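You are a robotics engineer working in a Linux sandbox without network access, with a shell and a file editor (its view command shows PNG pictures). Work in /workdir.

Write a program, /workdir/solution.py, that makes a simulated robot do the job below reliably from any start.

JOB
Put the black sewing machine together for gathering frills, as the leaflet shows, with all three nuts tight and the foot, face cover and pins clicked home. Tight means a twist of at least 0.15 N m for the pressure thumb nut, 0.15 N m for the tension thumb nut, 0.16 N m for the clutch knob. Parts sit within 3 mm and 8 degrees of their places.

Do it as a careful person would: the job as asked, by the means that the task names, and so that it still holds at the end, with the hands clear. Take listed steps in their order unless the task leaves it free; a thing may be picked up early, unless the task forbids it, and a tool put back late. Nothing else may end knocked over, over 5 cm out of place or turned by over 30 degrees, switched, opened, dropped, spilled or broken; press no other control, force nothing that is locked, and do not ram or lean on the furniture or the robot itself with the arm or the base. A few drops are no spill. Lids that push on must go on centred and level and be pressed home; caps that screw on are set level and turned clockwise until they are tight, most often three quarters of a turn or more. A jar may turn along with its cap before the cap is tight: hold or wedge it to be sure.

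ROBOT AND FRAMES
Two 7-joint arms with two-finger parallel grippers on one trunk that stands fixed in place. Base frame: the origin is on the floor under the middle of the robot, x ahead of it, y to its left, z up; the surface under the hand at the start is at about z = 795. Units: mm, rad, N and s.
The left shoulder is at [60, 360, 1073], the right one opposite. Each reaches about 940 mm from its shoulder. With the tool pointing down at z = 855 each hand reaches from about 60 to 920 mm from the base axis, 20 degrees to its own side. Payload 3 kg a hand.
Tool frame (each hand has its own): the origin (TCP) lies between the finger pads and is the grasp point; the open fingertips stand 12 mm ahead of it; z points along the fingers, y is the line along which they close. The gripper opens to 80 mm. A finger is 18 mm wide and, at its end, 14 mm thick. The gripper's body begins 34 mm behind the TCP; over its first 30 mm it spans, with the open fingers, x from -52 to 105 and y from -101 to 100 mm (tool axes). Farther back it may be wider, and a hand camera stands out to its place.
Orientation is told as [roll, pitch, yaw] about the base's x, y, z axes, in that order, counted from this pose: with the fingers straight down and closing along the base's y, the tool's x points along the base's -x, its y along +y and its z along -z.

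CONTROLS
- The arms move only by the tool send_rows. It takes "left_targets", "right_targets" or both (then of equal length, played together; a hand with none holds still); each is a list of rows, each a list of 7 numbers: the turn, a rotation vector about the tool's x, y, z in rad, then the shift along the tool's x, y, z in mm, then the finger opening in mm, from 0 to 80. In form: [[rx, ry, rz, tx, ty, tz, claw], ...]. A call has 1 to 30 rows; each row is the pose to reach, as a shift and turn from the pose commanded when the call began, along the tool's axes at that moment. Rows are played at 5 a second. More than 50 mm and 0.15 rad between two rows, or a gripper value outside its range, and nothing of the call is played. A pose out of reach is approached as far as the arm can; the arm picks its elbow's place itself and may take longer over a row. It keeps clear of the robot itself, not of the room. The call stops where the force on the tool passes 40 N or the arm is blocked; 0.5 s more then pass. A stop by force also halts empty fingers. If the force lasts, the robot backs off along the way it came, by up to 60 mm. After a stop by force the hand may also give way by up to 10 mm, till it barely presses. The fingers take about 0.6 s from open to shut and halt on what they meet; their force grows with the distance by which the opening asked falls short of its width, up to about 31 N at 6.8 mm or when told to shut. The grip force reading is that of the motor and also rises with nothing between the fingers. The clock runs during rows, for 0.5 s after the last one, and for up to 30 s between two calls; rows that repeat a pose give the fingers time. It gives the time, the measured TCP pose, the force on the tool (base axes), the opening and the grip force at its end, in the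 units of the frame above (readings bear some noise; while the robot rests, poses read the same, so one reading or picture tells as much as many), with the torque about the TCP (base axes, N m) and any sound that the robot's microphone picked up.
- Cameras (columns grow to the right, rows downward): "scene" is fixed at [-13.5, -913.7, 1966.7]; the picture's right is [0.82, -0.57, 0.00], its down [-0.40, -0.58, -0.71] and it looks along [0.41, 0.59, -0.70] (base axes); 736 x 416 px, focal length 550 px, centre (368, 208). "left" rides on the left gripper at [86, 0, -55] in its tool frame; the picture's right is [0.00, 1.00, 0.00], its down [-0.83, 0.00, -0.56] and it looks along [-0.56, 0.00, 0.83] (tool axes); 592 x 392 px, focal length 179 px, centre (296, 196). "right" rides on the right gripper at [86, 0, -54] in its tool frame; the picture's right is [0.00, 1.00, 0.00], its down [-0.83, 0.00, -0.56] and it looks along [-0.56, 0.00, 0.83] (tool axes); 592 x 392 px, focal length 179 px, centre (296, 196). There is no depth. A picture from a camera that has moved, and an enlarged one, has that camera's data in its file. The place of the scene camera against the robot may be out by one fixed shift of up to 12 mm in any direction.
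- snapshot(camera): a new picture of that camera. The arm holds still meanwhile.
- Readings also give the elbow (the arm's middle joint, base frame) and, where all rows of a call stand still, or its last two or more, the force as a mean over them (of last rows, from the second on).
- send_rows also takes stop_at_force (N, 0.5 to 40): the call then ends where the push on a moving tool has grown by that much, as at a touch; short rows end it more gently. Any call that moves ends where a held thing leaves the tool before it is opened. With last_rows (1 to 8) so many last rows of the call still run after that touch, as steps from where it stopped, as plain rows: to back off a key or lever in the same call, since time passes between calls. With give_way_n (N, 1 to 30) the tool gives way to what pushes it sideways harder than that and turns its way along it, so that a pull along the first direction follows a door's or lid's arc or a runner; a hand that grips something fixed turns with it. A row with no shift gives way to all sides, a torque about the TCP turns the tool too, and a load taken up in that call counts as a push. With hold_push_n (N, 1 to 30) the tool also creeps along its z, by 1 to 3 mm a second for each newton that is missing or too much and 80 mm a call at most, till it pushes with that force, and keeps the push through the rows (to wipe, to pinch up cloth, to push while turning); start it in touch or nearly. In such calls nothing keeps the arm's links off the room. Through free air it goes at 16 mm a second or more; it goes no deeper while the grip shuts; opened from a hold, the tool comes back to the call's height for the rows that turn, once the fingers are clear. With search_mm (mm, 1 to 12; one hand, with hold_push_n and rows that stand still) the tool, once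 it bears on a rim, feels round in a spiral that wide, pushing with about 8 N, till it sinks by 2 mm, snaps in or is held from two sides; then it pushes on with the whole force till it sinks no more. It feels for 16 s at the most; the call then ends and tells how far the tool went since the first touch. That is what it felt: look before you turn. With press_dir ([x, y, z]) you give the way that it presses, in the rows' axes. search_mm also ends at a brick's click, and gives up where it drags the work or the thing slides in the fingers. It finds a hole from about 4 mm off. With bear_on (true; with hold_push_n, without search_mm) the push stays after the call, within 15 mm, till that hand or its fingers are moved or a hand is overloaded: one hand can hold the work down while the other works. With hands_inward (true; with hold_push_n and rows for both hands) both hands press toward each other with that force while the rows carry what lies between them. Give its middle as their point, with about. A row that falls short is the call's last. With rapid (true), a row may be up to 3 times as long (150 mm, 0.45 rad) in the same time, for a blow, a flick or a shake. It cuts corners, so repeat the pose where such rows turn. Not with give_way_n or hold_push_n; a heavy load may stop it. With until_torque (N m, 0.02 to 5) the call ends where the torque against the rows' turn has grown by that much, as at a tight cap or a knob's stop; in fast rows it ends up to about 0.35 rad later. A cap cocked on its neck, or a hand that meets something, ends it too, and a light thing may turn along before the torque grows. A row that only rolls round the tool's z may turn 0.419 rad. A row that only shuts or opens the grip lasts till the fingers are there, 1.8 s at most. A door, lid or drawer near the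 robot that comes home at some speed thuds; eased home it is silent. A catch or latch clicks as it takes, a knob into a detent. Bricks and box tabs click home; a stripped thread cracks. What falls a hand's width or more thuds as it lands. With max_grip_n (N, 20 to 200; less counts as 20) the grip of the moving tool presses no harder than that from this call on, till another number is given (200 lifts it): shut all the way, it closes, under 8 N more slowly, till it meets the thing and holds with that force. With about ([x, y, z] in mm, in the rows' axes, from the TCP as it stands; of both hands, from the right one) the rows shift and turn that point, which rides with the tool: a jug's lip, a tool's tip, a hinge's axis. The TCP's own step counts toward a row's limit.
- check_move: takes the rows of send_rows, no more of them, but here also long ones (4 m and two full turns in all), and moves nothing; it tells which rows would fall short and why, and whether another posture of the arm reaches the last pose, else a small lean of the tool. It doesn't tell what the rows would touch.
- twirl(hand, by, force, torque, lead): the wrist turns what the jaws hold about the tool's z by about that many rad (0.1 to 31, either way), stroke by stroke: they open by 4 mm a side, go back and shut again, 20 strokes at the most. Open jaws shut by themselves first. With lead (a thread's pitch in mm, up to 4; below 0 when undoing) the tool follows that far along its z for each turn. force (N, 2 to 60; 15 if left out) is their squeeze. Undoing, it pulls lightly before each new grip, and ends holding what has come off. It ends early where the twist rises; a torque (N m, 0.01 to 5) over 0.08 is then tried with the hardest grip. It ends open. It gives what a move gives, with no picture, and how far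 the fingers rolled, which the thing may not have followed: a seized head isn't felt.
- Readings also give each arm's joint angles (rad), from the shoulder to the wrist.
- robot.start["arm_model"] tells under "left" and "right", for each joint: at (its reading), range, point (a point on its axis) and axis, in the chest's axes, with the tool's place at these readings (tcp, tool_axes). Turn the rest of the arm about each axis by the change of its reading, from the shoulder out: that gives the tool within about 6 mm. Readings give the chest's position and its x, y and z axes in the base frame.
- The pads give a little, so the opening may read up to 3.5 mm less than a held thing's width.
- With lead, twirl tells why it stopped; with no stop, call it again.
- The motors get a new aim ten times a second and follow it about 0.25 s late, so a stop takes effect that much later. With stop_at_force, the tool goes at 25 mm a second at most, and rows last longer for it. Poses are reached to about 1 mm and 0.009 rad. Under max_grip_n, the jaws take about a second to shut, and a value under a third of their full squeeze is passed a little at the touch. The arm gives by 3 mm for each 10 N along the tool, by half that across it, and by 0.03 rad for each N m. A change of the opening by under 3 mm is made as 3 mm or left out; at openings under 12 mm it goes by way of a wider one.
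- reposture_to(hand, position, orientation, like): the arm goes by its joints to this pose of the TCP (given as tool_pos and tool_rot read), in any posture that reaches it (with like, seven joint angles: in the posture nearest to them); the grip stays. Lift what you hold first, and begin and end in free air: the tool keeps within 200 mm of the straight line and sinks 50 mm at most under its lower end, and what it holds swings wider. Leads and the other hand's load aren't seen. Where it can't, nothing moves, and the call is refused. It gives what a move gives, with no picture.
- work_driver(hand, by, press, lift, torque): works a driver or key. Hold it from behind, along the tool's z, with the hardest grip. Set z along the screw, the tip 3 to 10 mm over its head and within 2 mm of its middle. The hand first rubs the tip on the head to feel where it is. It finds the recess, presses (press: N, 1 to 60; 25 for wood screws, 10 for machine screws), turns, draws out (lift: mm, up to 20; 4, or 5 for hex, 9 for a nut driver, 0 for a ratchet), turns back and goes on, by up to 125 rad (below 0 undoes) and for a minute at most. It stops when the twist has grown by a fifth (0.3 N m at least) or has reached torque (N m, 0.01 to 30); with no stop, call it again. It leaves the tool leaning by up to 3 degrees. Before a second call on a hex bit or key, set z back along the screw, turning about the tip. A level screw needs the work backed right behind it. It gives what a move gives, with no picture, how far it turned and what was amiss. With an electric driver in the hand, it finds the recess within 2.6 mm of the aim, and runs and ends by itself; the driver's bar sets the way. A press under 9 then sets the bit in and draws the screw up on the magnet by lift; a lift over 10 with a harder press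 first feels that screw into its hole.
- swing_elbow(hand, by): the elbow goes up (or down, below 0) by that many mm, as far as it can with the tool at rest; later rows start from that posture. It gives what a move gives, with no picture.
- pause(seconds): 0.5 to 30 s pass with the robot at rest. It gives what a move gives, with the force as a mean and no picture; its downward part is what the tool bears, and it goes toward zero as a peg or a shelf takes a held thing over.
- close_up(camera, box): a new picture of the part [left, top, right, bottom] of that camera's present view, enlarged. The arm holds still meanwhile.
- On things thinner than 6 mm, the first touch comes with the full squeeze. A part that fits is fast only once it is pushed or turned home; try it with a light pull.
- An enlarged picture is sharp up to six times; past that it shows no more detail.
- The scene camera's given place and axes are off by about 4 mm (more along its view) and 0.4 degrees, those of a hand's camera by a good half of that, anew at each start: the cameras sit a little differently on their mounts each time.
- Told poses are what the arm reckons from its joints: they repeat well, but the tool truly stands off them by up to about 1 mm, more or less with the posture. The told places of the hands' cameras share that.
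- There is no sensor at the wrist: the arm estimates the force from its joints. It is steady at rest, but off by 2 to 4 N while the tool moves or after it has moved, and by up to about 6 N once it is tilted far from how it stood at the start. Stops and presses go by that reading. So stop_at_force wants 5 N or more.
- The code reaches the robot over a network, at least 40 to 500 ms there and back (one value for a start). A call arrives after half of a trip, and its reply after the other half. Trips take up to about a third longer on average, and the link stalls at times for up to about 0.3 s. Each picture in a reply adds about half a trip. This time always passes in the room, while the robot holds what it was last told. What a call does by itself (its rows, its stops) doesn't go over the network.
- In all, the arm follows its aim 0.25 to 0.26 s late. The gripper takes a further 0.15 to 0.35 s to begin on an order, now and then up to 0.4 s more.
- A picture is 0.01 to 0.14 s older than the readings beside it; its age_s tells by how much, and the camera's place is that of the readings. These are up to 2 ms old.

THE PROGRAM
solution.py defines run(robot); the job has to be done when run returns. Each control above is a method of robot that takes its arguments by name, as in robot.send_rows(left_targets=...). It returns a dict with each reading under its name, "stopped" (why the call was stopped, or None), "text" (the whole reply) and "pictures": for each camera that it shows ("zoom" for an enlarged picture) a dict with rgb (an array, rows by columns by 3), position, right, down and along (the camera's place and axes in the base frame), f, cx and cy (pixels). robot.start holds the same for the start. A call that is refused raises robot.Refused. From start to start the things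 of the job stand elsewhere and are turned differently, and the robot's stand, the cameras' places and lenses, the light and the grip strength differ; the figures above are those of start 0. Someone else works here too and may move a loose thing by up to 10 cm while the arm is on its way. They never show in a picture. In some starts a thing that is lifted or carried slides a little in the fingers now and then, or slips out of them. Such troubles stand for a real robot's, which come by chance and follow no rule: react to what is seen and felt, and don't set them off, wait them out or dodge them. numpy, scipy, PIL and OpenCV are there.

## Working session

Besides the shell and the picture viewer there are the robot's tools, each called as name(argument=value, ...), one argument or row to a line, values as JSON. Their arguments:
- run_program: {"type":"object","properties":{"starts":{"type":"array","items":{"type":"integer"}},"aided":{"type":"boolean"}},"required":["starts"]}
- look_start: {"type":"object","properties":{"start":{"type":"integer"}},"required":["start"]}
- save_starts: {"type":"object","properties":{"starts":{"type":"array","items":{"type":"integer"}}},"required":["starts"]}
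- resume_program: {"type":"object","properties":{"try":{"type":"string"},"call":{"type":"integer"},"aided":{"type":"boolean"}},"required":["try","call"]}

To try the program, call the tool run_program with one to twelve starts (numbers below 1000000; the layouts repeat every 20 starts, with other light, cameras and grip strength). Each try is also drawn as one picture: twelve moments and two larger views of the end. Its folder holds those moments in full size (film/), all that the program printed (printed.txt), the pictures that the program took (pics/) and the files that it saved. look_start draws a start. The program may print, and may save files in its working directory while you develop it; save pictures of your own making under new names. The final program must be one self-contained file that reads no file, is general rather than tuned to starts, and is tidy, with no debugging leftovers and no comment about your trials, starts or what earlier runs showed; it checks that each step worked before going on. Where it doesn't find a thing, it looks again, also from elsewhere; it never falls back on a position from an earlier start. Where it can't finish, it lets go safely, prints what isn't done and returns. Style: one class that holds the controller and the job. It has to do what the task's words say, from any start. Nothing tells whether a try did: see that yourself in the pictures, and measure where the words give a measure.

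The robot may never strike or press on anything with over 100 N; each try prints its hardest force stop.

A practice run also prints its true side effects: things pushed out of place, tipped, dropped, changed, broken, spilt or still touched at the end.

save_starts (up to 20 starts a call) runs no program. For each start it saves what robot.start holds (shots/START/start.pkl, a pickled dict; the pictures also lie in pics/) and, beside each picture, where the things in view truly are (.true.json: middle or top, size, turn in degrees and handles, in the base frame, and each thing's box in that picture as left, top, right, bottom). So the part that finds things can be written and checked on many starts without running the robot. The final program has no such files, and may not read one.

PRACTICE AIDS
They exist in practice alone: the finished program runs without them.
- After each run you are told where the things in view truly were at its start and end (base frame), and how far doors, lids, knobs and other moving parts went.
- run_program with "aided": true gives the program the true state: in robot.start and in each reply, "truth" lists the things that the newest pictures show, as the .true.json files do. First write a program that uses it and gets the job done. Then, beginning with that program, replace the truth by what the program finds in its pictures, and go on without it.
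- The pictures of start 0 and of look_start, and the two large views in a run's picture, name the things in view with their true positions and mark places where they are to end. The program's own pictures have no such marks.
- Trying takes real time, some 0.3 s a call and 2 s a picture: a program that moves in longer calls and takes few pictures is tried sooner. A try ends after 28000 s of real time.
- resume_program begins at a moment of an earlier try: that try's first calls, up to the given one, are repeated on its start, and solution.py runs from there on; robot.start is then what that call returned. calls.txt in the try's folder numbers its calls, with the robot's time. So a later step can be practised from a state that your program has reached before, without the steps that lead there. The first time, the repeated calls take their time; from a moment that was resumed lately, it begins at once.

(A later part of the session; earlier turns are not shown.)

```bash
cd /workdir && cat src/c_motion.py
```

```text
class SewingMachineJob:
    """The controller of both arms, their eyes, and the job."""

    def __init__(self, robot):
        self.robot = robot
        self.now = robot.start
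        self.random = np.random.default_rng(0)
        self.arms = {hand: self.read_arm(hand) for hand in HANDS}
        self.claw = {hand: 80.0 for hand in HANDS}
        self.load = {hand: np.zeros((0, 4)) for hand in HANDS}
        self.mount = {hand: np.eye(4) for hand in HANDS}
        self.bias = {hand: np.zeros(7) for hand in HANDS}
        self.lens = {hand: inv(self.tool(hand)) @ camera_pose(self.now["pictures"][hand]) for hand in HANDS}
        self.doubt = {hand: 0 for hand in HANDS}
        self.machine = None
        self.fixed = dict(stand=[box(*spans) for spans in STAND])
        self.parts = {}
        self.tray = None
        self.last_seen = {}
        self.held = {}
        self.done = []
        self.heard = ""
        self.aim = {}
        self.trail = {hand: [] for hand in HANDS}
        self.found = {hand: [PARK] for hand in HANDS}
        self.barred = {hand: np.zeros((0, 7)) for hand in HANDS}
        self.exits = {hand: [] for hand in HANDS}
        self.pinch = {}
        self.shunned = []

    # ---------------------------------------------------------------- kinematics

    def read_arm(self, hand):
        """The arm's joints, and balls that cover its links, in the posture of the start."""
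        model, chest = self.now["arm_model"][hand], np.array(self.now["chest position"])
        point, axis = model["point"] + chest, unit(model["axis"])
        tool = shift(*(model["tcp"] + chest))
        tool[:3, :3] = Rotation.from_matrix(np.array(model["tool_axes"]).T).as_matrix()
        shoulder, upper, elbow, wrist = point[0], point[2], point[3], point[4]
        forearm = axis[4] * np.sign(axis[4] @ (wrist - elbow))
        inner = axis[5] * (1 if hand == "right" else -1)
        balls = [(0, shoulder - Z * d, 70) for d in (90, 170, 250)]
        balls += [(2, shoulder + axis[1] * d, 62) for d in (-60, 60)]
        balls += [(2, shoulder + (upper - shoulder) * k, 60) for k in (0.3, 0.55, 0.8)]
        balls += [(3, elbow + axis[3] * d, 60) for d in (-55, 0, 55)]
        balls += [(4, wrist - forearm * d, 58) for d in (350, 280, 215)]
        balls += [(5, wrist - forearm * d + inner * 70, 36) for d in (160, 110, 60)]
        balls += [(5, wrist + inner * d, 50) for d in (0, 40, 75)]
        balls += [(6, apply(tool, (0, 0, z)), 47) for z in (-205, -240)]
        cross = np.array([np.cross(np.eye(3), a) for a in axis])
        link, middle, radius = map(np.array, zip(*balls))
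        return dict(at=np.array(model["at"]), limits=np.array(model["range"]).T, point=point, axis=axis,
                    cross=cross, tool=tool, link=link, middle=middle, radius=radius)

    def links(self, hand, q):
        """For each of the postures q, how its eight links stand against the start."""
        arm = self.arms[hand]
        angle = (np.atleast_2d(q) - arm["at"])[..., None, None]
        rot = np.eye(3) + np.sin(angle) * arm["cross"] + (1 - np.cos(angle)) * (arm["cross"] @ arm["cross"])
        links = np.tile(np.eye(4), (len(rot), 8, 1, 1))
        links[:, 1:, :3, :3] = rot
        links[:, 1:, :3, 3] = arm["point"] - (rot @ arm["point"][..., None])[..., 0]
        for i in range(2, 8):
            links[:, i] = links[:, i - 1] @ links[:, i]
        return links

    def solve(self, hand, pose, seeds, rounds=40):
        """Postures near the seeds that put the tool at the pose, and which of them truly do."""
        arm, q = self.arms[hand], np.array(seeds, float, ndmin=2)
        low, high = arm["limits"]
        for k in range(rounds):
            links = self.links(hand, q)
            tool = links[:, 7] @ arm["tool"]
            axis = (links[:, :7, :3, :3] @ arm["axis"][..., None])[..., 0]
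            point = (links[:, :7, :3, :3] @ arm["point"][..., None])[..., 0] + links[:, :7, :3, 3]
            miss = np.c_[(pose[..., :3, 3] - tool[:, :3, 3]) / 300,
                         Rotation.from_matrix(pose[..., :3, :3] @ tool[:, :3, :3].mT).as_rotvec()]
            jacobian = np.concatenate([np.cross(axis, tool[:, None, :3, 3] - point) / 300, axis], 2).mT
            inverse = jacobian.mT @ np.linalg.inv(jacobian @ jacobian.mT + 1e-3 * np.eye(6))
            step = (inverse @ miss[..., None])[..., 0]
            if k < rounds - 4:
                inward = 0.5 * (np.maximum(0, low + 0.45 - q) - np.maximum(0, q - high + 0.45))
                step += inward - (inverse @ jacobian @ inward[..., None])[..., 0]
            q = np.clip(q + step / np.maximum(1, np.abs(step).max(1, keepdims=True) / 0.5), low, high)
        return q, np.abs(miss).max(1) < 0.004

    def joints(self, hand):
        return np.array(self.now[hand + "_joint angles"])

    def screws(self, hand):
        """For each joint, the twist that the hand gets from a turn of it in the present posture."""
        arm, links = self.arms[hand], self.links(hand, self.joints(hand))[0, :7]
        axis = (links[:, :3, :3] @ arm["axis"][..., None])[..., 0]
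        point = (links[:, :3, :3] @ arm["point"][..., None])[..., 0] + links[:, :3, 3]
        return np.c_[axis, np.cross(point, axis)]

    def slant(self, hand):
        """What turns a pose that the arm tells into the true one."""
        return twist(self.bias[hand] @ self.screws(hand))

    def told(self, hand):
        pose = shift(*self.now[hand + "_tool_pos"])
        pose[:3, :3] = Rotation.from_euler("xyz", self.now[hand + "_tool_rot"]).as_matrix()
        return pose @ DOWN

    def tool(self, hand):
        return self.slant(hand) @ self.told(hand)

    # ---------------------------------------------------------------- keeping clear

    def obstacles(self, skip=()):
        boxes = [b for name, boxes in self.fixed.items() if name not in skip for b in boxes]
        return boxes + [self.part_box(part) for name, part in self.parts.items() if name not in skip]

    @contextmanager
    def supposing(self, **changes):
        """For a while, parts stand elsewhere in the map, or with None are gone from it."""
        parts = self.parts
        self.parts = {name: part for name, part in parts.items() if name not in changes}
        self.parts.update({name: dict(kind=NAMES[name], pose=pose) for name, pose in changes.items() if pose is not None})
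        try:
            yield
        finally:
            self.parts = parts

    @staticmethod
    def part_box(part):
        x, y, z = KINDS[part["kind"]]["size"]
        return box((-x, 8 if part["kind"] == "foot" else x), (-y, y), (0, z), part["pose"])

    @staticmethod
    def box_gap(middles, radii, boxes):
        """The least gap between balls (posture, ball, 3) and boxes, for each posture."""
        gap = np.full(len(middles), np.inf)
        for pose, half in boxes:
            out = np.abs((middles - pose[:3, 3]) @ pose[:3, :3]) - half
            apart = np.sqrt((np.maximum(out, 0) ** 2).sum(2)) + np.minimum(out.max(2), 0)
            gap = np.minimum(gap, (apart - radii).min(1))
        return gap

    @staticmethod
    def ball_gap(middles, radii, others, other_radii):
        apart = np.linalg.norm(middles[:, :, None] - others[:, None], axis=3)
        return (apart - radii[:, None] - other_radii).min((1, 2))

    def hand_balls(self, hand, tools, claw=None, fingers=True, load=True):
        """Middles (pose, ball, 3) and radii of the hand and its load at these tool poses."""
        finger = FINGER + (0, (self.claw[hand] if claw is None else claw) / 2, 0, 0)
        balls = np.vstack([HAND] + [finger, finger * (1, -1, 1, 1)] * fingers + [self.load[hand]] * (fingers and load))
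        tools = np.reshape(tools, (-1, 4, 4))
        return balls[:, :3] @ tools[:, :3, :3].mT + tools[:, None, :3, 3], balls[:, 3]

    def arm_balls(self, hand, q):
        arm, links = self.arms[hand], self.links(hand, q)
        moved = links[:, arm["link"]]
        middles = (moved[..., :3, :3] @ arm["middle"][..., None])[..., 0] + moved[..., :3, 3]
        return middles, arm["radius"], links[:, 7] @ arm["tool"]

    def gap(self, hand, q, with_hand=True):
        """How far the arm is from the room, the other arm and itself, for each posture."""
        link = self.arms[hand]["link"]
        arm, radii, tools = self.arm_balls(hand, q)
        body, body_radii = self.hand_balls(hand, tools, fingers=with_hand)
        far, far_radii, far_tool = self.arm_balls(other(hand), self.joints(other(hand)) if with_hand else PARK)
        far_body, far_body_radii = self.hand_balls(other(hand), far_tool)
        far = np.hstack([far, far_body[:, ::3]])
        far_radii = np.r_[far_radii + 25 * (link > 0), far_body_radii[::3] + 40]
        outer = np.hstack([arm[:, link >= 5], body]), np.r_[radii[link >= 5], body_radii]
        fore = (link == 4) | (link == 5) & (radii < 40)
        gaps = [self.box_gap(arm[:, link > 2], radii[link > 2], self.obstacles()),
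                self.ball_gap(*outer, arm[:, link <= 2], radii[link <= 2]),
                self.ball_gap(body[:, :len(HAND) - 2], body_radii[:len(HAND) - 2], arm[:, fore], radii[fore]),
                self.ball_gap(np.hstack([arm, body[:, ::3]]), np.r_[radii, body_radii[::3]], far, far_radii),
                self.box_gap(body, body_radii, self.obstacles() if with_hand else self.fixed["stand"])]
        barred = (np.abs(np.atleast_2d(q)[:, None] - self.barred[hand]).max(2) < 0.2).any(1)
        return np.where(barred, -1, np.min(gaps, axis=0))

    def inland(self, hand, q):
        """How far the tool is inside the table's front and left edges, for each posture."""
        x, y, _ = (inv(self.machine) @ self.links(hand, q)[:, 7] @ self.arms[hand]["tool"])[:, :3, 3].T
        return np.minimum(x - TABLE_FRONT, TABLE_LEFT - y)

    def hand_gap(self, hand, way, claw=None, skip=()):
        """How close the hand comes to anything on its way; its fingers may touch the things to skip."""
        poses = way[:1] + [p for a, b in zip(way, way[1:]) for p in self.between(a, b, 15, 0.3)]
        fingers = self.box_gap(*self.hand_balls(hand, poses, claw, load=False), self.obstacles(skip))
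        return min(fingers.min(), self.box_gap(*self.hand_balls(hand, poses, fingers=False), self.obstacles()).min())

    # ---------------------------------------------------------------- planning

    def seeds(self, count):
        return USUAL + self.random.uniform(-1, 1, (count, 7)) * (1.8, 1.2, 1.8, 0.7, 2.4, 1.2, 2.6)

    def posture(self, hand, poses, wide=False):
        """The best posture at the first pose from which the arm can run through the others, and its cost."""
        low, high = self.arms[hand]["limits"]
        start, found = self.joints(hand), np.array(self.found[hand])
        tools = self.links(hand, found)[:, 7] @ self.arms[hand]["tool"]
        alike = np.linalg.norm((tools - poses[0]) * (100, 100, 100, 1), axis=(1, 2)).argsort()[:4]
        seeds = [start, found[alike], self.seeds(32)] + [self.random.uniform(low, high, (300, 7))] * wide
        first, good = self.solve(hand, poses[0], np.vstack(seeds))
        first = q = first[good]
        gap, room = np.full(len(q), np.inf), np.full(len(q), np.inf)
        for pose in [poses[0]] + [p for a, b in zip(poses, poses[1:]) for p in self.between(a, b, 60, 0.5)]:
            if len(q):
                q, good = self.solve(hand, pose, q, 7)
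                gap = np.minimum(gap, np.where(good, self.gap(hand, q, with_hand=False), -np.inf))
                room = np.minimum(room, np.minimum(q - low, high - q).min(1))
        cost = (0.25 * np.linalg.norm((first - start) * (1, 1, 1, 1, 0.7, 0.7, 0.4), axis=1)
                + 0.3 * np.linalg.norm((first - USUAL) * (0.8, 1, 0.8, 0, 0.8, 0, 0.2), axis=1)
                + np.maximum(0, 60 - gap) / 15 + np.maximum(0, 14 - gap) + 8 * np.maximum(0, 0.3 - room)
                + 3 * (first[:, 5] < 0.15))
        cost[(gap < 0) | (room < 0.05)] = np.inf
        if not np.isfinite(cost).any():
            return None, np.inf
        self.found[hand] = self.found[hand][-600:] + [first[cost.argmin()]]
        return first[cost.argmin()], cost.min()

    def in_reach(self, hand, poses):
        """Whether the stretched arm is long enough for all these poses of the tool."""
        x, y, z = np.transpose([apply(inv(pose), self.arms[hand]["point"][0]) for pose in poses])
        return np.hypot(np.hypot(x, y) - 88, z + 210).max() < 716

    def choose(self, hand, ways, claw=None, skip=(), need=2.0):
        """Of several ways (lists of tool poses) the best one that is clear, as cost, way and first posture."""
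        gaps = np.array([self.hand_gap(hand, way, claw, skip) if self.in_reach(hand, way) else -np.inf for way in ways])
        best = np.inf, None, None
        for wide in (False, True):
            for k in np.argsort(-gaps)[:40]:
                tight = max(0, 20 - gaps[k]) / 6
                if gaps[k] >= need and tight + 1.2 < best[0]:
                    q, cost = self.posture(hand, ways[k], wide)
                    if cost + tight < best[0]:
                        best = cost + tight, ways[k], q
            if best[0] < 6:
                break
        return best

    @staticmethod
    def between(a, b, step, angle):
        """Poses on the straight way from a to b, b included."""
        way = untwist(inv(a) @ b)
        count = int(max(1, np.ceil(np.linalg.norm(way[3:]) / step), np.ceil(np.linalg.norm(way[:3]) / angle)))
        return [a @ twist(way * k / count) for k in range(1, count + 1)]

    def route(self, hand, goal, over_table):
        """Postures that lead to the goal with straight runs of the joints clear of everything."""
        def gap(q):
            return np.minimum(self.gap(hand, q), self.inland(hand, q) - 10) if over_table else self.gap(hand, q)

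        start = self.joints(hand)
        ends = gap([start, goal])

        def free(a, b):
            q = np.linspace(a, b, int(np.abs(b - a).max() / 0.04) + 2)
            need = [end - 3 + 50 * np.maximum(0, np.abs(q - at).max(1) - 0.1) for end, at in zip(ends, (start, goal))]
            need = np.minimum(20, np.min(need, axis=0))
            return all((gap(q[k::4]) >= need[k::4]).all() for k in (2, 0, 1, 3) if len(q) > k)

        def raised(q):
            tool = self.links(hand, q)[0, 7] @ self.arms[hand]["tool"]
            lifted, good = self.solve(hand, shift(z=max(0, 1130 - tool[2, 3])) @ tool, q, 15)
            return lifted[0] if good[0] else q

        def shortest(path):
            if len(path) < 3:
                return path
            far = next(k for k in range(len(path) - 1, 0, -1) if k == 1 or free(path[0], path[k]))
            return path[:1] + shortest(path[far:])

        if free(start, goal):
            return [start, goal]
        trees = [[[start]], [[goal]]]
        low, high = self.arms[hand]["limits"] + np.array([[0.1], [-0.1]])
        aims = [raised(start), raised(goal), raised((start + goal) / 2), PARK]
        first = aims + self.trail[hand][::-1] + aims
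        for k in range(300 if over_table else 900):
            spread = min(1.2, 0.15 + k / 200)
            aim = first[k] if k < len(first) else np.clip(aims[k % 4] + self.random.normal(0, spread, 7), low, high)
            if gap(aim)[0] < 20:
                continue
            joined = []
            for tree in trees:
                near = sorted(tree, key=lambda path: np.linalg.norm(path[-1] - aim))[:2]
                path = next((path for path in near if free(path[-1], aim)), None)
                if path:
                    tree.append(path + [aim])
                    joined.append(tree[-1])
            if len(joined) == 2:
                return shortest(joined[0] + joined[1][-2::-1])
        return None

    # ---------------------------------------------------------------- moving

    def call(self, control, hand, **arguments):
        self.aim.pop(hand, None)
        if control != "send_rows":
            arguments["hand"] = hand
        self.now = getattr(self.robot, control)(**arguments)
        self.heard += str(self.now.get("heard", ""))
        if hand in self.held and self.now[hand + "_opening"] < self.pinch[hand] - 3.5:
            self.let_go(hand, None)
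            self.grip(hand, self.pinch[hand] + 5)
            raise RuntimeError("it slipped out of the fingers")
        return self.now

    def plain(self, hand, a, b):
        """Whether reposture_to will run the joints straight from a to b."""
        tools = self.links(hand, np.linspace(a, b, 9))[:, 7] @ self.arms[hand]["tool"]
        places = tools[:, :3, 3]
        upright = (tools[:, :3, :3] @ tools[0, 2, :3])[:, 2].min() > np.cos(np.radians(16))
        return (np.linalg.norm(places - np.linspace(places[0], places[-1], 9), axis=1).max() < 120
                and places[:, 2].min() > places[[0, -1], 2].min() - 30 and np.abs(b - a)[:6].max() < 1.6
                and (upright or not len(self.load[hand])))

    def travel(self, hand, goal):
        """Takes the arm to the posture through free air, with the other arm out of the way."""
        self.withdraw(hand)
        if goal is not PARK:
            self.park(other(hand))
        for _ in range(4):
            path = hand in self.held and self.route(hand, goal, True) or self.route(hand, goal, False)
            if path is None:
                return False
            self.trail[hand] = [] if goal is PARK else (self.trail[hand] + path)[-12:]
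            if all(self.run_joints(hand, a, b, b is goal) for a, b in zip(path, path[1:])):
                return True
        return False

    def run_joints(self, hand, a, b, last):
        """Runs the joints straight from a to b, piece by piece; tells whether the arm followed."""
        while np.abs(b - a).max() > 1e-6:
            a = next(q for k in 0.85 ** np.arange(40) if self.plain(hand, a, q := a + (b - a) * k))
            pose = self.links(hand, a)[0, 7] @ self.arms[hand]["tool"]
            try:
                self.call("reposture_to", hand, position=pose[:3, 3].tolist(),
                          orientation=roll_pitch_yaw(pose @ DOWN), like=a.tolist())
            except self.robot.Refused:
                if not self.may_go(hand, pose):
                    self.bar(hand, a)
                    return False
                self.move(hand, self.slant(hand) @ pose)
            if self.now["stopped"]:
                self.bar(hand, a)
                raise RuntimeError(f"the {hand} arm was stopped on its way")
            self.aim[hand] = pose
            if np.abs(self.joints(hand) - a).max() > 0.5 and not (last and np.abs(b - a).max() <= 1e-6):
                self.bar(hand, a)
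                return False
        return True

    def bar(self, hand, q):
        """Keeps later plans away from a posture that the arm did not take as asked."""
        if np.abs(q - PARK).max() > 0.25:
            self.barred[hand] = np.vstack([self.barred[hand][-7:], q])

    def withdraw(self, hand):
        """Backs the hand out of a tight place by the way that it came in."""
        while self.exits[hand]:
            pose = self.exits[hand].pop()
            if not self.move(hand, pose, 8, stop_at_force=25) and not self.move(hand, pose, 4):
                raise RuntimeError(f"the {hand} hand is caught")

    def may_go(self, hand, pose):
        """Whether the tool can go straight to the pose and keep well clear of everything."""
        q = self.joints(hand)
        for between in self.between(self.tool(hand), pose, 25, 0.3):
            q, good = self.solve(hand, between, q, 8)
            if not good[0] or self.gap(hand, q)[0] < 10 or not self.in_reach(hand, [between]):
                return False
        return True

    def park(self, hand):
        if np.abs(self.joints(hand) - PARK).max() > 0.3 and not self.travel(hand, PARK):
            raise RuntimeError(f"the {hand} arm has no free way back")

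    def play(self, hand, rows, **options):
        """Sends rows (turn and shift) and keeps track of the pose that the arm is told to hold."""
        here = self.aim.get(hand, self.told(hand))
        targets = [[*map(float, row), self.claw[hand]] for row in rows]
        stopped = self.call("send_rows", hand, **{hand + "_targets": targets}, **options)["stopped"]
        way = np.array(rows[-1], float)
        if "out of reach" in self.now["text"] and np.linalg.norm((here @ twist(way) - self.told(hand))[:3, 3]) > 4:
            self.bar(hand, (self.trail[hand] or [PARK])[-1])
            raise RuntimeError(f"the {hand} arm fell short")
        if stopped and "row's line" in stopped and way[3:].any():
            way *= (inv(here) @ self.told(hand))[:3, 3] @ way[3:] / (way[3:] @ way[3:])
        elif stopped or "hold_push_n" in options:
            return not stopped
        self.aim[hand] = here @ twist(way)
        return not stopped

    def move(self, hand, pose, step=30, **options):
        """Moves the tool straight to the pose; tells whether it got there without a stop."""
        here = self.aim.get(hand, self.told(hand))
        rows = [untwist(inv(here) @ p) for p in self.between(here, inv(self.slant(hand)) @ pose, step, 0.12)]
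        return self.play(hand, rows[:30], **options) and (len(rows) <= 30 or self.move(hand, pose, step, **options))

    def slide(self, hand, vector, step=30, **options):
        """Shifts the tool by the vector, in rows of so many mm; tells whether it got there without a stop."""
        return self.move(hand, shift(*vector) @ self.slant(hand) @ self.aim.get(hand, self.told(hand)), step, **options)

    def reach(self, hand, pose, step=30, **options):
        """Moves the tool to the pose and takes out what it then misses by."""
        if not self.move(hand, pose, step, **options):
            raise RuntimeError(f"the {hand} hand met something")
        miss = untwist(inv(self.tool(hand)) @ pose)
        size = np.linalg.norm(miss * (50, 50, 50, 1, 1, 1))
        if size > 5:
            self.bar(hand, (self.trail[hand] or [PARK])[-1])
            raise RuntimeError(f"the {hand} arm fell short")
        if size > 0.25:
            self.play(hand, [miss])

    def press(self, hand, way, force, rows=10, **options):
        """Presses along the way with this force for so many rows."""
        way = self.tool(hand)[:3, :3].T @ way
        self.play(hand, np.zeros((rows, 6)), hold_push_n=force, press_dir=way.tolist(), **options)

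    def grip(self, hand, claw, **options):
        self.claw[hand] = float(claw)
        self.play(hand, np.zeros((2, 6)), **options)
        return self.now[hand + "_opening"]
```

```bash
cd /workdir && cat src/d_eyes.py src/e_parts.py
```

```text
    # ---------------------------------------------------------------- seeing

    def shoot(self, hand, point, span):
        """An enlarged picture that is so many mm high round the point."""
        whole = self.robot.start["pictures"][hand]
        middle = np.array([whole["cx"], whole["cy"]])
        local = apply(inv(self.eye(hand)), point)
        half = middle * np.clip(whole["f"] * span / 2 / local[2] / middle[1], 1 / 6, 1)
        centre = np.clip(middle + whole["f"] * local[:2] / local[2], half, 2 * middle - half)
        zoom = self.robot.close_up(camera=hand, box=[*map(float, centre - half), *map(float, centre + half)])
        zoom = zoom["pictures"]["zoom"]
        view = dict(hand=hand, rgb=np.asarray(zoom["rgb"], np.float32), told=camera_pose(zoom), f=zoom["f"],
                    screws=self.screws(hand), centre=np.array([zoom["cx"], zoom["cy"]]) - 0.5)
        return self.corrected(view)

    def corrected(self, view):
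        hand = view["hand"]
        return dict(view, pose=twist(self.bias[hand] @ view["screws"]) @ view["told"] @ self.mount[hand])

    def eye(self, hand):
        return self.tool(hand) @ self.lens[hand] @ self.mount[hand]

    def face(self, hand, point, offsets, rolls=range(0, 360, 45)):
        """Brings the camera to the first of these offsets from the point that it can take, looking at it."""
        for offset in offsets:
            along = -unit(offset)
            right = unit(np.cross(along, X + Z))
            camera = shift(*np.add(point, offset))
            camera[:3, :3] = np.c_[right, np.cross(along, right), along]
            ways = [[camera @ turn(Z, roll) @ turn(X, -15) @ inv(self.lens[hand])] for roll in rolls]
            cost, _, q = self.choose(hand, ways, need=20)
            if cost < 8 and self.travel(hand, q):
                return True
        return False

    @staticmethod
    def gilding(points, middles):
        """1 where these points of the bed lie on one of the diamonds, else 0."""
        x, y = np.moveaxis(np.abs(points[..., None, :2] - middles[:, :2]), -1, 0)
        return ((np.abs(x + y - 5.1) < 1.7) | (np.hypot(x, y - 8.1) < 1.6)).any(-1).astype(np.float32)

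    def match_bed(self, views):
        """The machine's pose that best fits the black bed's front edge and its diamonds, and the score."""
        origin = shift(-80, 0, 0)
        points = plane(origin, (40, 210), 2)
        off_bed = (points[..., 0] < -89) | (np.abs(points[..., 1]) > 180)
        pattern = cv2.GaussianBlur(0.6 * off_bed + 1.5 * self.gilding(points, DIAMONDS), (0, 0), 0.8)
        best = 0, None
        for yaw in range(-10, 11):
            frame = shift(460, 150, BED_HEIGHT) @ turn(Z, yaw)
            points = plane(frame, (260, 620), 2)
            seen = np.fmax.reduce([yellowness(sample(view, points)) for view in views])
            seen = np.nan_to_num(seen, nan=np.nanmean(seen) / 2)
            match = cv2.matchTemplate(seen, pattern.astype(np.float32), cv2.TM_CCOEFF_NORMED)
            if match.max() > best[0]:
                corner = np.unravel_index(match.argmax(), match.shape)
                frame[:3, 3] = points[tuple(np.add(corner, np.array(pattern.shape) // 2))]
                best = match.max(), frame @ inv(origin)
        return best

    def find_diamonds(self, view):
        """The diamonds that the view shows, as their places on the bed and their pixels."""
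        middle = shift(0, 48, 0)
        rows = cv2.GaussianBlur(self.gilding(plane(middle, (80, 140), 1), DIAMONDS), (0, 0), 1)
        seen = np.nan_to_num(np.clip(yellowness(sample(view, plane(self.machine @ middle, (104, 164), 1))), 0, 80))
        match = cv2.matchTemplate(seen - cv2.blur(seen, (15, 15)), rows, cv2.TM_CCORR)
        match *= 1 - (plane(np.eye(4), (24, 24), 1) ** 2).sum(-1) / 1000
        bed = self.machine @ shift(*np.subtract(np.unravel_index(match.argmax(), match.shape), 24))
        mark = cv2.GaussianBlur(self.gilding(plane(np.eye(4), (8, 8), 1 / 3), np.zeros((1, 3))), (0, 0), 1.5)
        found = []
        for diamond in DIAMONDS:
            seen = yellowness(sample(view, plane(bed @ shift(*diamond), (14, 14), 1 / 3)))
            if not seen.std() > 4:
                continue
            match = cv2.matchTemplate(seen, mark, cv2.TM_CCOEFF_NORMED)
            i, j = np.unravel_index(match.argmax(), match.shape)
            if match[i, j] > 0.78 and 0 < min(i, j) and max(i, j) < len(match) - 1:
                peak = [k + (a - c) / (2 * (a - 2 * b + c)) for k, (a, b, c) in
                        ((i, match[i - 1:i + 2, j]), (j, match[i, j - 1:j + 2]))]
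                offset = np.r_[(np.array(peak) - len(match) // 2) / 3, 0]
                found.append([*diamond, *project(view, apply(bed, diamond + offset))])
        return np.array(found)

    def adjust(self, sightings):
        """Fits the machine's pose, the cameras' seats and the joints' zeros to the diamonds seen.

        Gives how far each sighting then misses.
        """
        guess = self.machine
        spread = np.tile(np.repeat([0.004, 2.0, 0.0012], (3, 3, 7)), 2)

        def misses(x):
            self.machine = guess @ twist([0, 0, *x[:4]])
            for hand, own in zip(HANDS, x[4:].reshape(2, 13)):
                self.mount[hand], self.bias[hand] = twist(own[:6]), own[6:]
            out = []
            for view, found in sightings:
                view, points = self.corrected(view), apply(self.machine, found[:, :3])
                out.append((project(view, points) - found[:, 3:]) * apply(inv(view["pose"]), points)[:, 2:] / view["f"])
            return out

        def weighted(x):
            return np.concatenate([x[4:] / spread, [(guess[2, 3] + x[3] - BED_HEIGHT) / 2]]
                                  + [miss.ravel() / 0.06 / np.sqrt(len(miss)) for miss in misses(x)])

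        fit = least_squares(weighted, np.zeros(30), loss="soft_l1", x_scale="jac")
        return np.array([np.median(np.linalg.norm(miss, axis=1)) for miss in misses(fit.x)])

    def find_machine(self):
        """Finds the machine roughly, from high above."""
        self.fixed["unknown"] = [box((200, 1500), (-1500, 1500), (0, 1045))]
        views = []
        for x, y in ((480, -30), (480, 330), (400, 150), (600, 450), (600, 150), (600, -150)):
            hand = HANDS[y < 200]
            if self.face(hand, (x, y, BED_HEIGHT), [(-40, 0, 520), (-120, 0, 480)]):
                views.append(self.shoot(hand, (x, y, BED_HEIGHT), 560))
            if len(views) > 1:
                score, self.machine = self.match_bed(views)
                if score > 0.5:
                    break
        else:
            raise RuntimeError("the machine was not found")
        del self.fixed["unknown"]
        self.fixed["leaflet"] = [box((70, 460), (-690, -70), (TABLE, 210), self.machine)]
        self.set_furniture()

    def set_furniture(self):
        self.fixed["machine"] = [box(*spans, self.machine) for spans in MACHINE]
        self.fixed["room"] = [box(*spans, self.machine) for spans in ROOM]

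    def calibrate(self):
        """Looks at the bed's diamonds from many sides with each hand, and fits machine and hands to them."""
        sightings = []
        for hand, side in (("left", 1), ("right", -1)):
            looks = [((-30, 0, 250), (0, 180)), ((-70, 30 * side, 250), (90, -90)), ((-130, 0, 270), (180, 135, 225)),
                     ((-170, 0, 150), range(0, 360, 45)), ((-70, 170 * side, 160), range(0, 360, 45)),
                     ((70, 150, 280) if side > 0 else (60, -40, 370), (0, 90, 180, 270))]
            for offset, rolls in looks:
                point = apply(self.machine, (-71 + 50 * (offset[0] > 0), 48, 0))
                if self.face(hand, point, [offset, np.multiply(offset, 1.3)], rolls):
                    first = all(view["hand"] != hand for view, _ in sightings)
                    view = self.shoot(hand, point, 280 if first else 190)
                    found = self.find_diamonds(view)
                    if len(found) > 4:
                        sightings.append((view, found))
                        misses = self.adjust(sightings)
                        if misses.max() > 1.5:
                            sightings.pop(misses.argmax())
        if len(sightings) < 3:
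            raise RuntimeError("the machine's bed is not seen well enough")
        self.adjust(sightings)
        self.doubt = {hand: max(0, 4 - sum(view["hand"] == hand for view, _ in sightings)) for hand in HANDS}
        self.set_furniture()

    def find_leaflet(self):
        """Finds the leaflet, which stands in the arms' way, by its white margin."""
        point = apply(self.machine, (200, -420, 40))
        if self.face("right", point, [(-260, 0, 430), (-330, 0, 400), (-330, 120, 400)]):
            score, pose = self.match_leaflet([self.shoot("right", point, 700)])
            if score > 0.3:
                self.fixed["leaflet"] = [box((0, 40), (-216, 216), (0, 308), pose @ LEAFLET_SLOPE),
                                         box((130, 300), (-216, 216), (0, 200), pose)]

    def match_leaflet(self, views):
        edges = outline([(305, -213), (0, -213), (0, 213), (305, 213), (305, -213)], 0, 30)
        inside, outside = (apply(LEAFLET_SLOPE @ turn(Y, -90), edges[:, :3] + k * edges[:, 3:]) for k in (4, -8))
        papers = [self.tint(cv2.blur(view["rgb"], (3, 3)), "steel") * np.minimum(1, view["rgb"][..., 1] / 120)
                  for view in views]
        pose = self.machine @ shift(190, -390, TABLE)
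        for step in (6, 1.5):
            places = plane(pose, (25 * step, 30 * step), step).reshape(-1, 1, 3)
            tries = []
            for yaw in np.arange(-20, 21) * step / 3:
                spin = pose[:3, :3] @ turn(Z, yaw)[:3, :3]
                score = sum(np.nan_to_num(sample(view, places + inside @ spin.T, paper)
                                          - sample(view, places + outside @ spin.T, paper)).mean(1)
                            for view, paper in zip(views, papers))
                tries.append((score.max(), score.argmax(), yaw))
            score, place, yaw = max(tries)
            pose = pose @ turn(Z, yaw)
            pose[:3, 3] = places[place, 0]
        return score, pose

    @staticmethod
    def blotch(view, pose):
        """How many mm a pixel of the view covers at the pose."""
        return np.linalg.norm(pose[:3, 3] - view["pose"][:3, 3]) / view["f"]

    def scan(self, view, kind, frame, half):
        """The places within so far of the frame's origin where the view looks most like a part of this kind."""
        model = KINDS[kind]
        level, reach = model["edges"][0][0, 2], np.hypot(*model["size"][:2])
        edges = np.vstack([e for e in model["edges"] if abs(e[0, 2] - level) < 2])
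        step = max(0.5, 0.9 * self.blotch(view, frame), reach / 60)
        points = plane(frame @ shift(z=level), np.add(half, reach + step), step)
        seen = sample(view, points)
        gx, gy = (np.nan_to_num(cv2.Sobel(vivid(seen), cv2.CV_32F, *d)) for d in ((0, 1), (1, 0)))
        field = ((gx + 1j * gy) ** 2).sum(2) / ((gx ** 2 + gy ** 2).sum(2) + 25)
        tint = np.nan_to_num(self.tint(seen, model["colour"])).astype(np.float32)
        border = round(reach / step) + 1
        rows, columns = np.array(tint.shape) - 2 * border

        def moved(image, point):
            i, j = np.round(point[:2] / step).astype(int) + border
            return image[i:i + rows, j:j + columns]

        period = model.get("period", 0)
        angles = np.arange(0, period or 1, min(10, 150 * step / reach) if period else 1)
        best, best_yaw = np.zeros((rows, columns), np.float32), np.zeros((rows, columns))
        for yaw in angles:
            spin = turn(Z, yaw)
            across = apply(spin, edges[:, 3:]) @ (1, -1j, 0)
            score = sum(moved(field, p) * np.complex64(n * n) for p, n in zip(apply(spin, edges[:, :3]), across)).real
            face = apply(spin, model["face"][::2, :3])
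            score *= (0.3 + 0.7 * sum(moved(tint, p) for p in face) / len(face)) / len(edges)
            best_yaw[score > best] = yaw
            best = np.maximum(best, score)
        peaks = np.argwhere((best == ndimage.maximum_filter(best, int(20 / step))) & (best > 0.15))
        peaks = sorted(map(tuple, peaks), key=lambda peak: -best[peak])
        return [(best[peak], frame @ shift(*(np.array(peak) - (rows // 2, columns // 2)) * step) @ turn(Z, best_yaw[peak]))
                for peak in peaks[:6]]

    @staticmethod
    def tint(rgb, colour):
        """From 0 to 1, how well these pixels fit the colour."""
        red, green, blue = np.moveaxis(rgb + 8, -1, 0)
        grey = np.clip((blue / red - 0.62) / 0.16, 0, 1)
        if colour == "brass":
            yellow = np.clip((green - blue) / red / 0.15 - 1.6, 0, 1) * np.clip((green / red - 0.62) / 0.1, 0, 1)
            return np.maximum(yellow, np.clip((green - 230) / 20, 0, 1))
        if colour == "red":
            return np.clip((0.68 - green / red) / 0.08, 0, 1) * np.clip((blue / green - 0.75) / 0.1, 0, 1)
        return grey * np.clip((200 - green) / 40, 0, 1) if colour == "black" else grey

    def contrasts(self, view, edges, poses):
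        """The change of colour across and along each of the edge points, for each of the poses."""
        poses, reach = np.reshape(poses, (-1, 4, 4)), max(0.3, self.blotch(view, np.reshape(poses, (-1, 4, 4))[0]))
        out = []
        for way in (edges[:, 3:], np.cross(Z, edges[:, 3:])):
            a, b = (vivid(sample(view, (edges[:, :3] + side * way) @ poses[:, :3, :3].mT + poses[:, None, :3, 3]))
                    for side in (-reach, reach))
            out.append(np.nan_to_num(((a - b) ** 2).sum(2)))
        return out

    def likeness(self, view, kind, poses):
        """For each of the poses, how well the part's edges fit the view, up to 1."""
        across, along = self.contrasts(view, np.vstack(KINDS[kind]["edges"]), poses)
        return ((across - along) / (across + along + 1.2)).mean(1)

    def settle(self, view, kind, pose):
        """The pose nearby at which the part fits the view best, and how well, from 0 to 1."""
        model = KINDS[kind]
        edges, swing = np.vstack(model["edges"]), 1 / max(model["size"][:2])
        freedoms = [np.r_[0, 0, 0, X], np.r_[0, 0, 0, Y]] + [np.r_[swing * Z, 0, 0, 0]] * ("period" in model)
        steps = np.stack(np.meshgrid(*[(0, -1, 1, -2, 2)] * len(freedoms)), -1).reshape(-1, len(freedoms)) @ freedoms
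        for size in np.array([1, 1, 0.5, 0.25, 0.1]) * max(0.4, self.blotch(view, pose)):
            poses = pose @ np.array([twist(step * size) for step in steps])
            across, along = self.contrasts(view, edges, poses)
            pose = poses[(across ** 0.25 - 0.5 * along ** 0.25).sum(1).argmax()]
        tint = np.nan_to_num(self.tint(sample(view, apply(pose, model["face"][None, :, :3])), model["colour"]))
        return self.likeness(view, kind, pose)[0] * (0.3 + 0.7 * tint.mean()), pose

    def ground(self, kind, point, bed=True):
        """The frame under the point in which a part of this kind would stand."""
        x, y, _ = apply(inv(self.machine), point)
        on_tray = self.tray is None or (np.abs(apply(inv(self.tray), point)[:2]) < (95, 57)).all()
        if bed and abs(x) < 89 and abs(y) < 180:
            return self.machine @ shift(x, y, 0)
        return self.machine @ shift(x, y, TABLE + TRAY_HEIGHT * (on_tray and "tray" in KINDS[kind]))

    def in_sight(self, view, pose):
        """Whether the place is on the table, with nothing fixed between it and the camera."""
        x, y, _ = apply(inv(self.machine), pose[:3, 3])
        ray = np.linspace(pose[:3, 3] + 8 * Z, view["pose"][:3, 3], 60)
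        return TABLE_FRONT < x and y > -690 and self.box_gap(ray[None], 0, self.obstacles([*self.parts, "tray"]))[0] > 0

    def identify(self, view, point):
        """The part that the view shows at the point."""
        found = [dict(score=0)]
        for kind in LOOSE:
            for _, pose in self.scan(view, kind, self.ground(kind, point, False), (14, 14))[:1]:
                score, pose = self.settle(view, kind, pose)
                found.append(dict(kind=kind, pose=pose, score=score))
        return max(found, key=lambda part: part["score"] * (1.5 if part.get("kind") == "wheel" else 1))

    def known(self, point):
        """The name of the part that is known to stand at the point."""
        return next((name for name, part in self.parts.items()
                     if self.box_gap(np.r_[point[:2], part["pose"][2, 3] + 1][None, None], 0, [self.part_box(part)]) < 3), None)

    def note(self, part):
        """Enters a sighting, unless there are better ones of its place or of its kind."""
        rival = self.known(part["pose"][:3, 3])
        if rival and self.parts[rival]["score"] > part["score"] - 0.3 * (self.parts[rival]["kind"] == "wheel"):
            return
        self.parts.pop(rival, None)
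        names = [name for name in NAMES if NAMES[name] == part["kind"] and name not in self.done]
        name = min(names, key=lambda name: self.parts[name]["score"] if name in self.parts else 0, default=None)
        if name and (name not in self.parts or self.parts[name]["score"] < part["score"]):
            self.parts[name] = part

    def look_over(self, hand, point, height=430):
        """Looks down on the table round the point, and closely at all that may be a part."""
        toward = unit(np.r_[self.arms[hand]["point"][0, :2] - point[:2], 0])
        if not self.face(hand, point, [height * Z + toward * d for d in (0, 50, 100, 150)]):
            return
        view, zooms, seen = self.shoot(hand, point, height), [], []
        hints = [(score + (kind == "wheel" and score > 0.4), pose) for kind in LOOSE
                 for score, pose in self.scan(view, kind, self.ground(kind, point, False), (0.7 * height,) * 2)
                 if score > 0.3 and self.in_sight(view, pose)]
        for _, pose in sorted(hints, key=lambda hint: -hint[0]):
            place, name = pose[:3, 3], self.known(pose[:3, 3])
            if name and self.parts[name]["score"] > 0.6 or any(np.linalg.norm(place - p) < 18 for p in seen):
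                continue
            seen.append(place)
            zoom = next((z for z in zooms if (np.abs(project(z, place) - z["rgb"].shape[1::-1] * np.array(0.5)) < 90).all()), None)
            zooms.append(zoom or self.shoot(hand, place, 170))
            part = self.identify(zooms[-1], place)
            if part["score"] > 0.42 and self.in_sight(view, part["pose"]):
                self.note(part)

    def survey(self):
        for k, (hand, x, y) in enumerate(SURVEY + SECOND_SURVEY):
            if k < len(SURVEY) or any(name not in self.parts for name in NAMES if NAMES[name] != "pin"):
                self.look_over(hand, apply(self.machine, (x, y, TABLE)))
        self.place_tray()

    def place_tray(self):
        """Places the tray, and the pins that stand in it, by the felts and the washer."""
        if not all(name in self.parts for name in ("felt 1", "felt 2")):
            return
        a, b = (self.parts[name]["pose"][:3, 3] for name in ("felt 1", "felt 2"))
        if abs(np.linalg.norm(a - b) - 55) > 4:
            return
        ahead = self.parts["washer"]["pose"][:3, 3] - a if self.tray is None and "washer" in self.parts else None
        ahead = -Y if ahead is None and self.tray is None else self.tray[:3, 0] if ahead is None else ahead
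        x, y, _ = (a - b) * np.sign((a - b) @ ahead)
        self.tray = shift(*(a + b) / 2) @ turn(Z, np.degrees(np.arctan2(y, x))) @ shift(37.5, -30, 0)
        self.fixed["tray"] = [box((-95, 95), (-57, 57), (-TRAY_HEIGHT, -6), self.tray)]
        for name, x in (("pin 1", 35), ("pin 2", 71)):
            if name not in self.done:
                self.parts[name] = dict(kind="pin", pose=self.tray @ shift(x, 30, -7), score=1)
```

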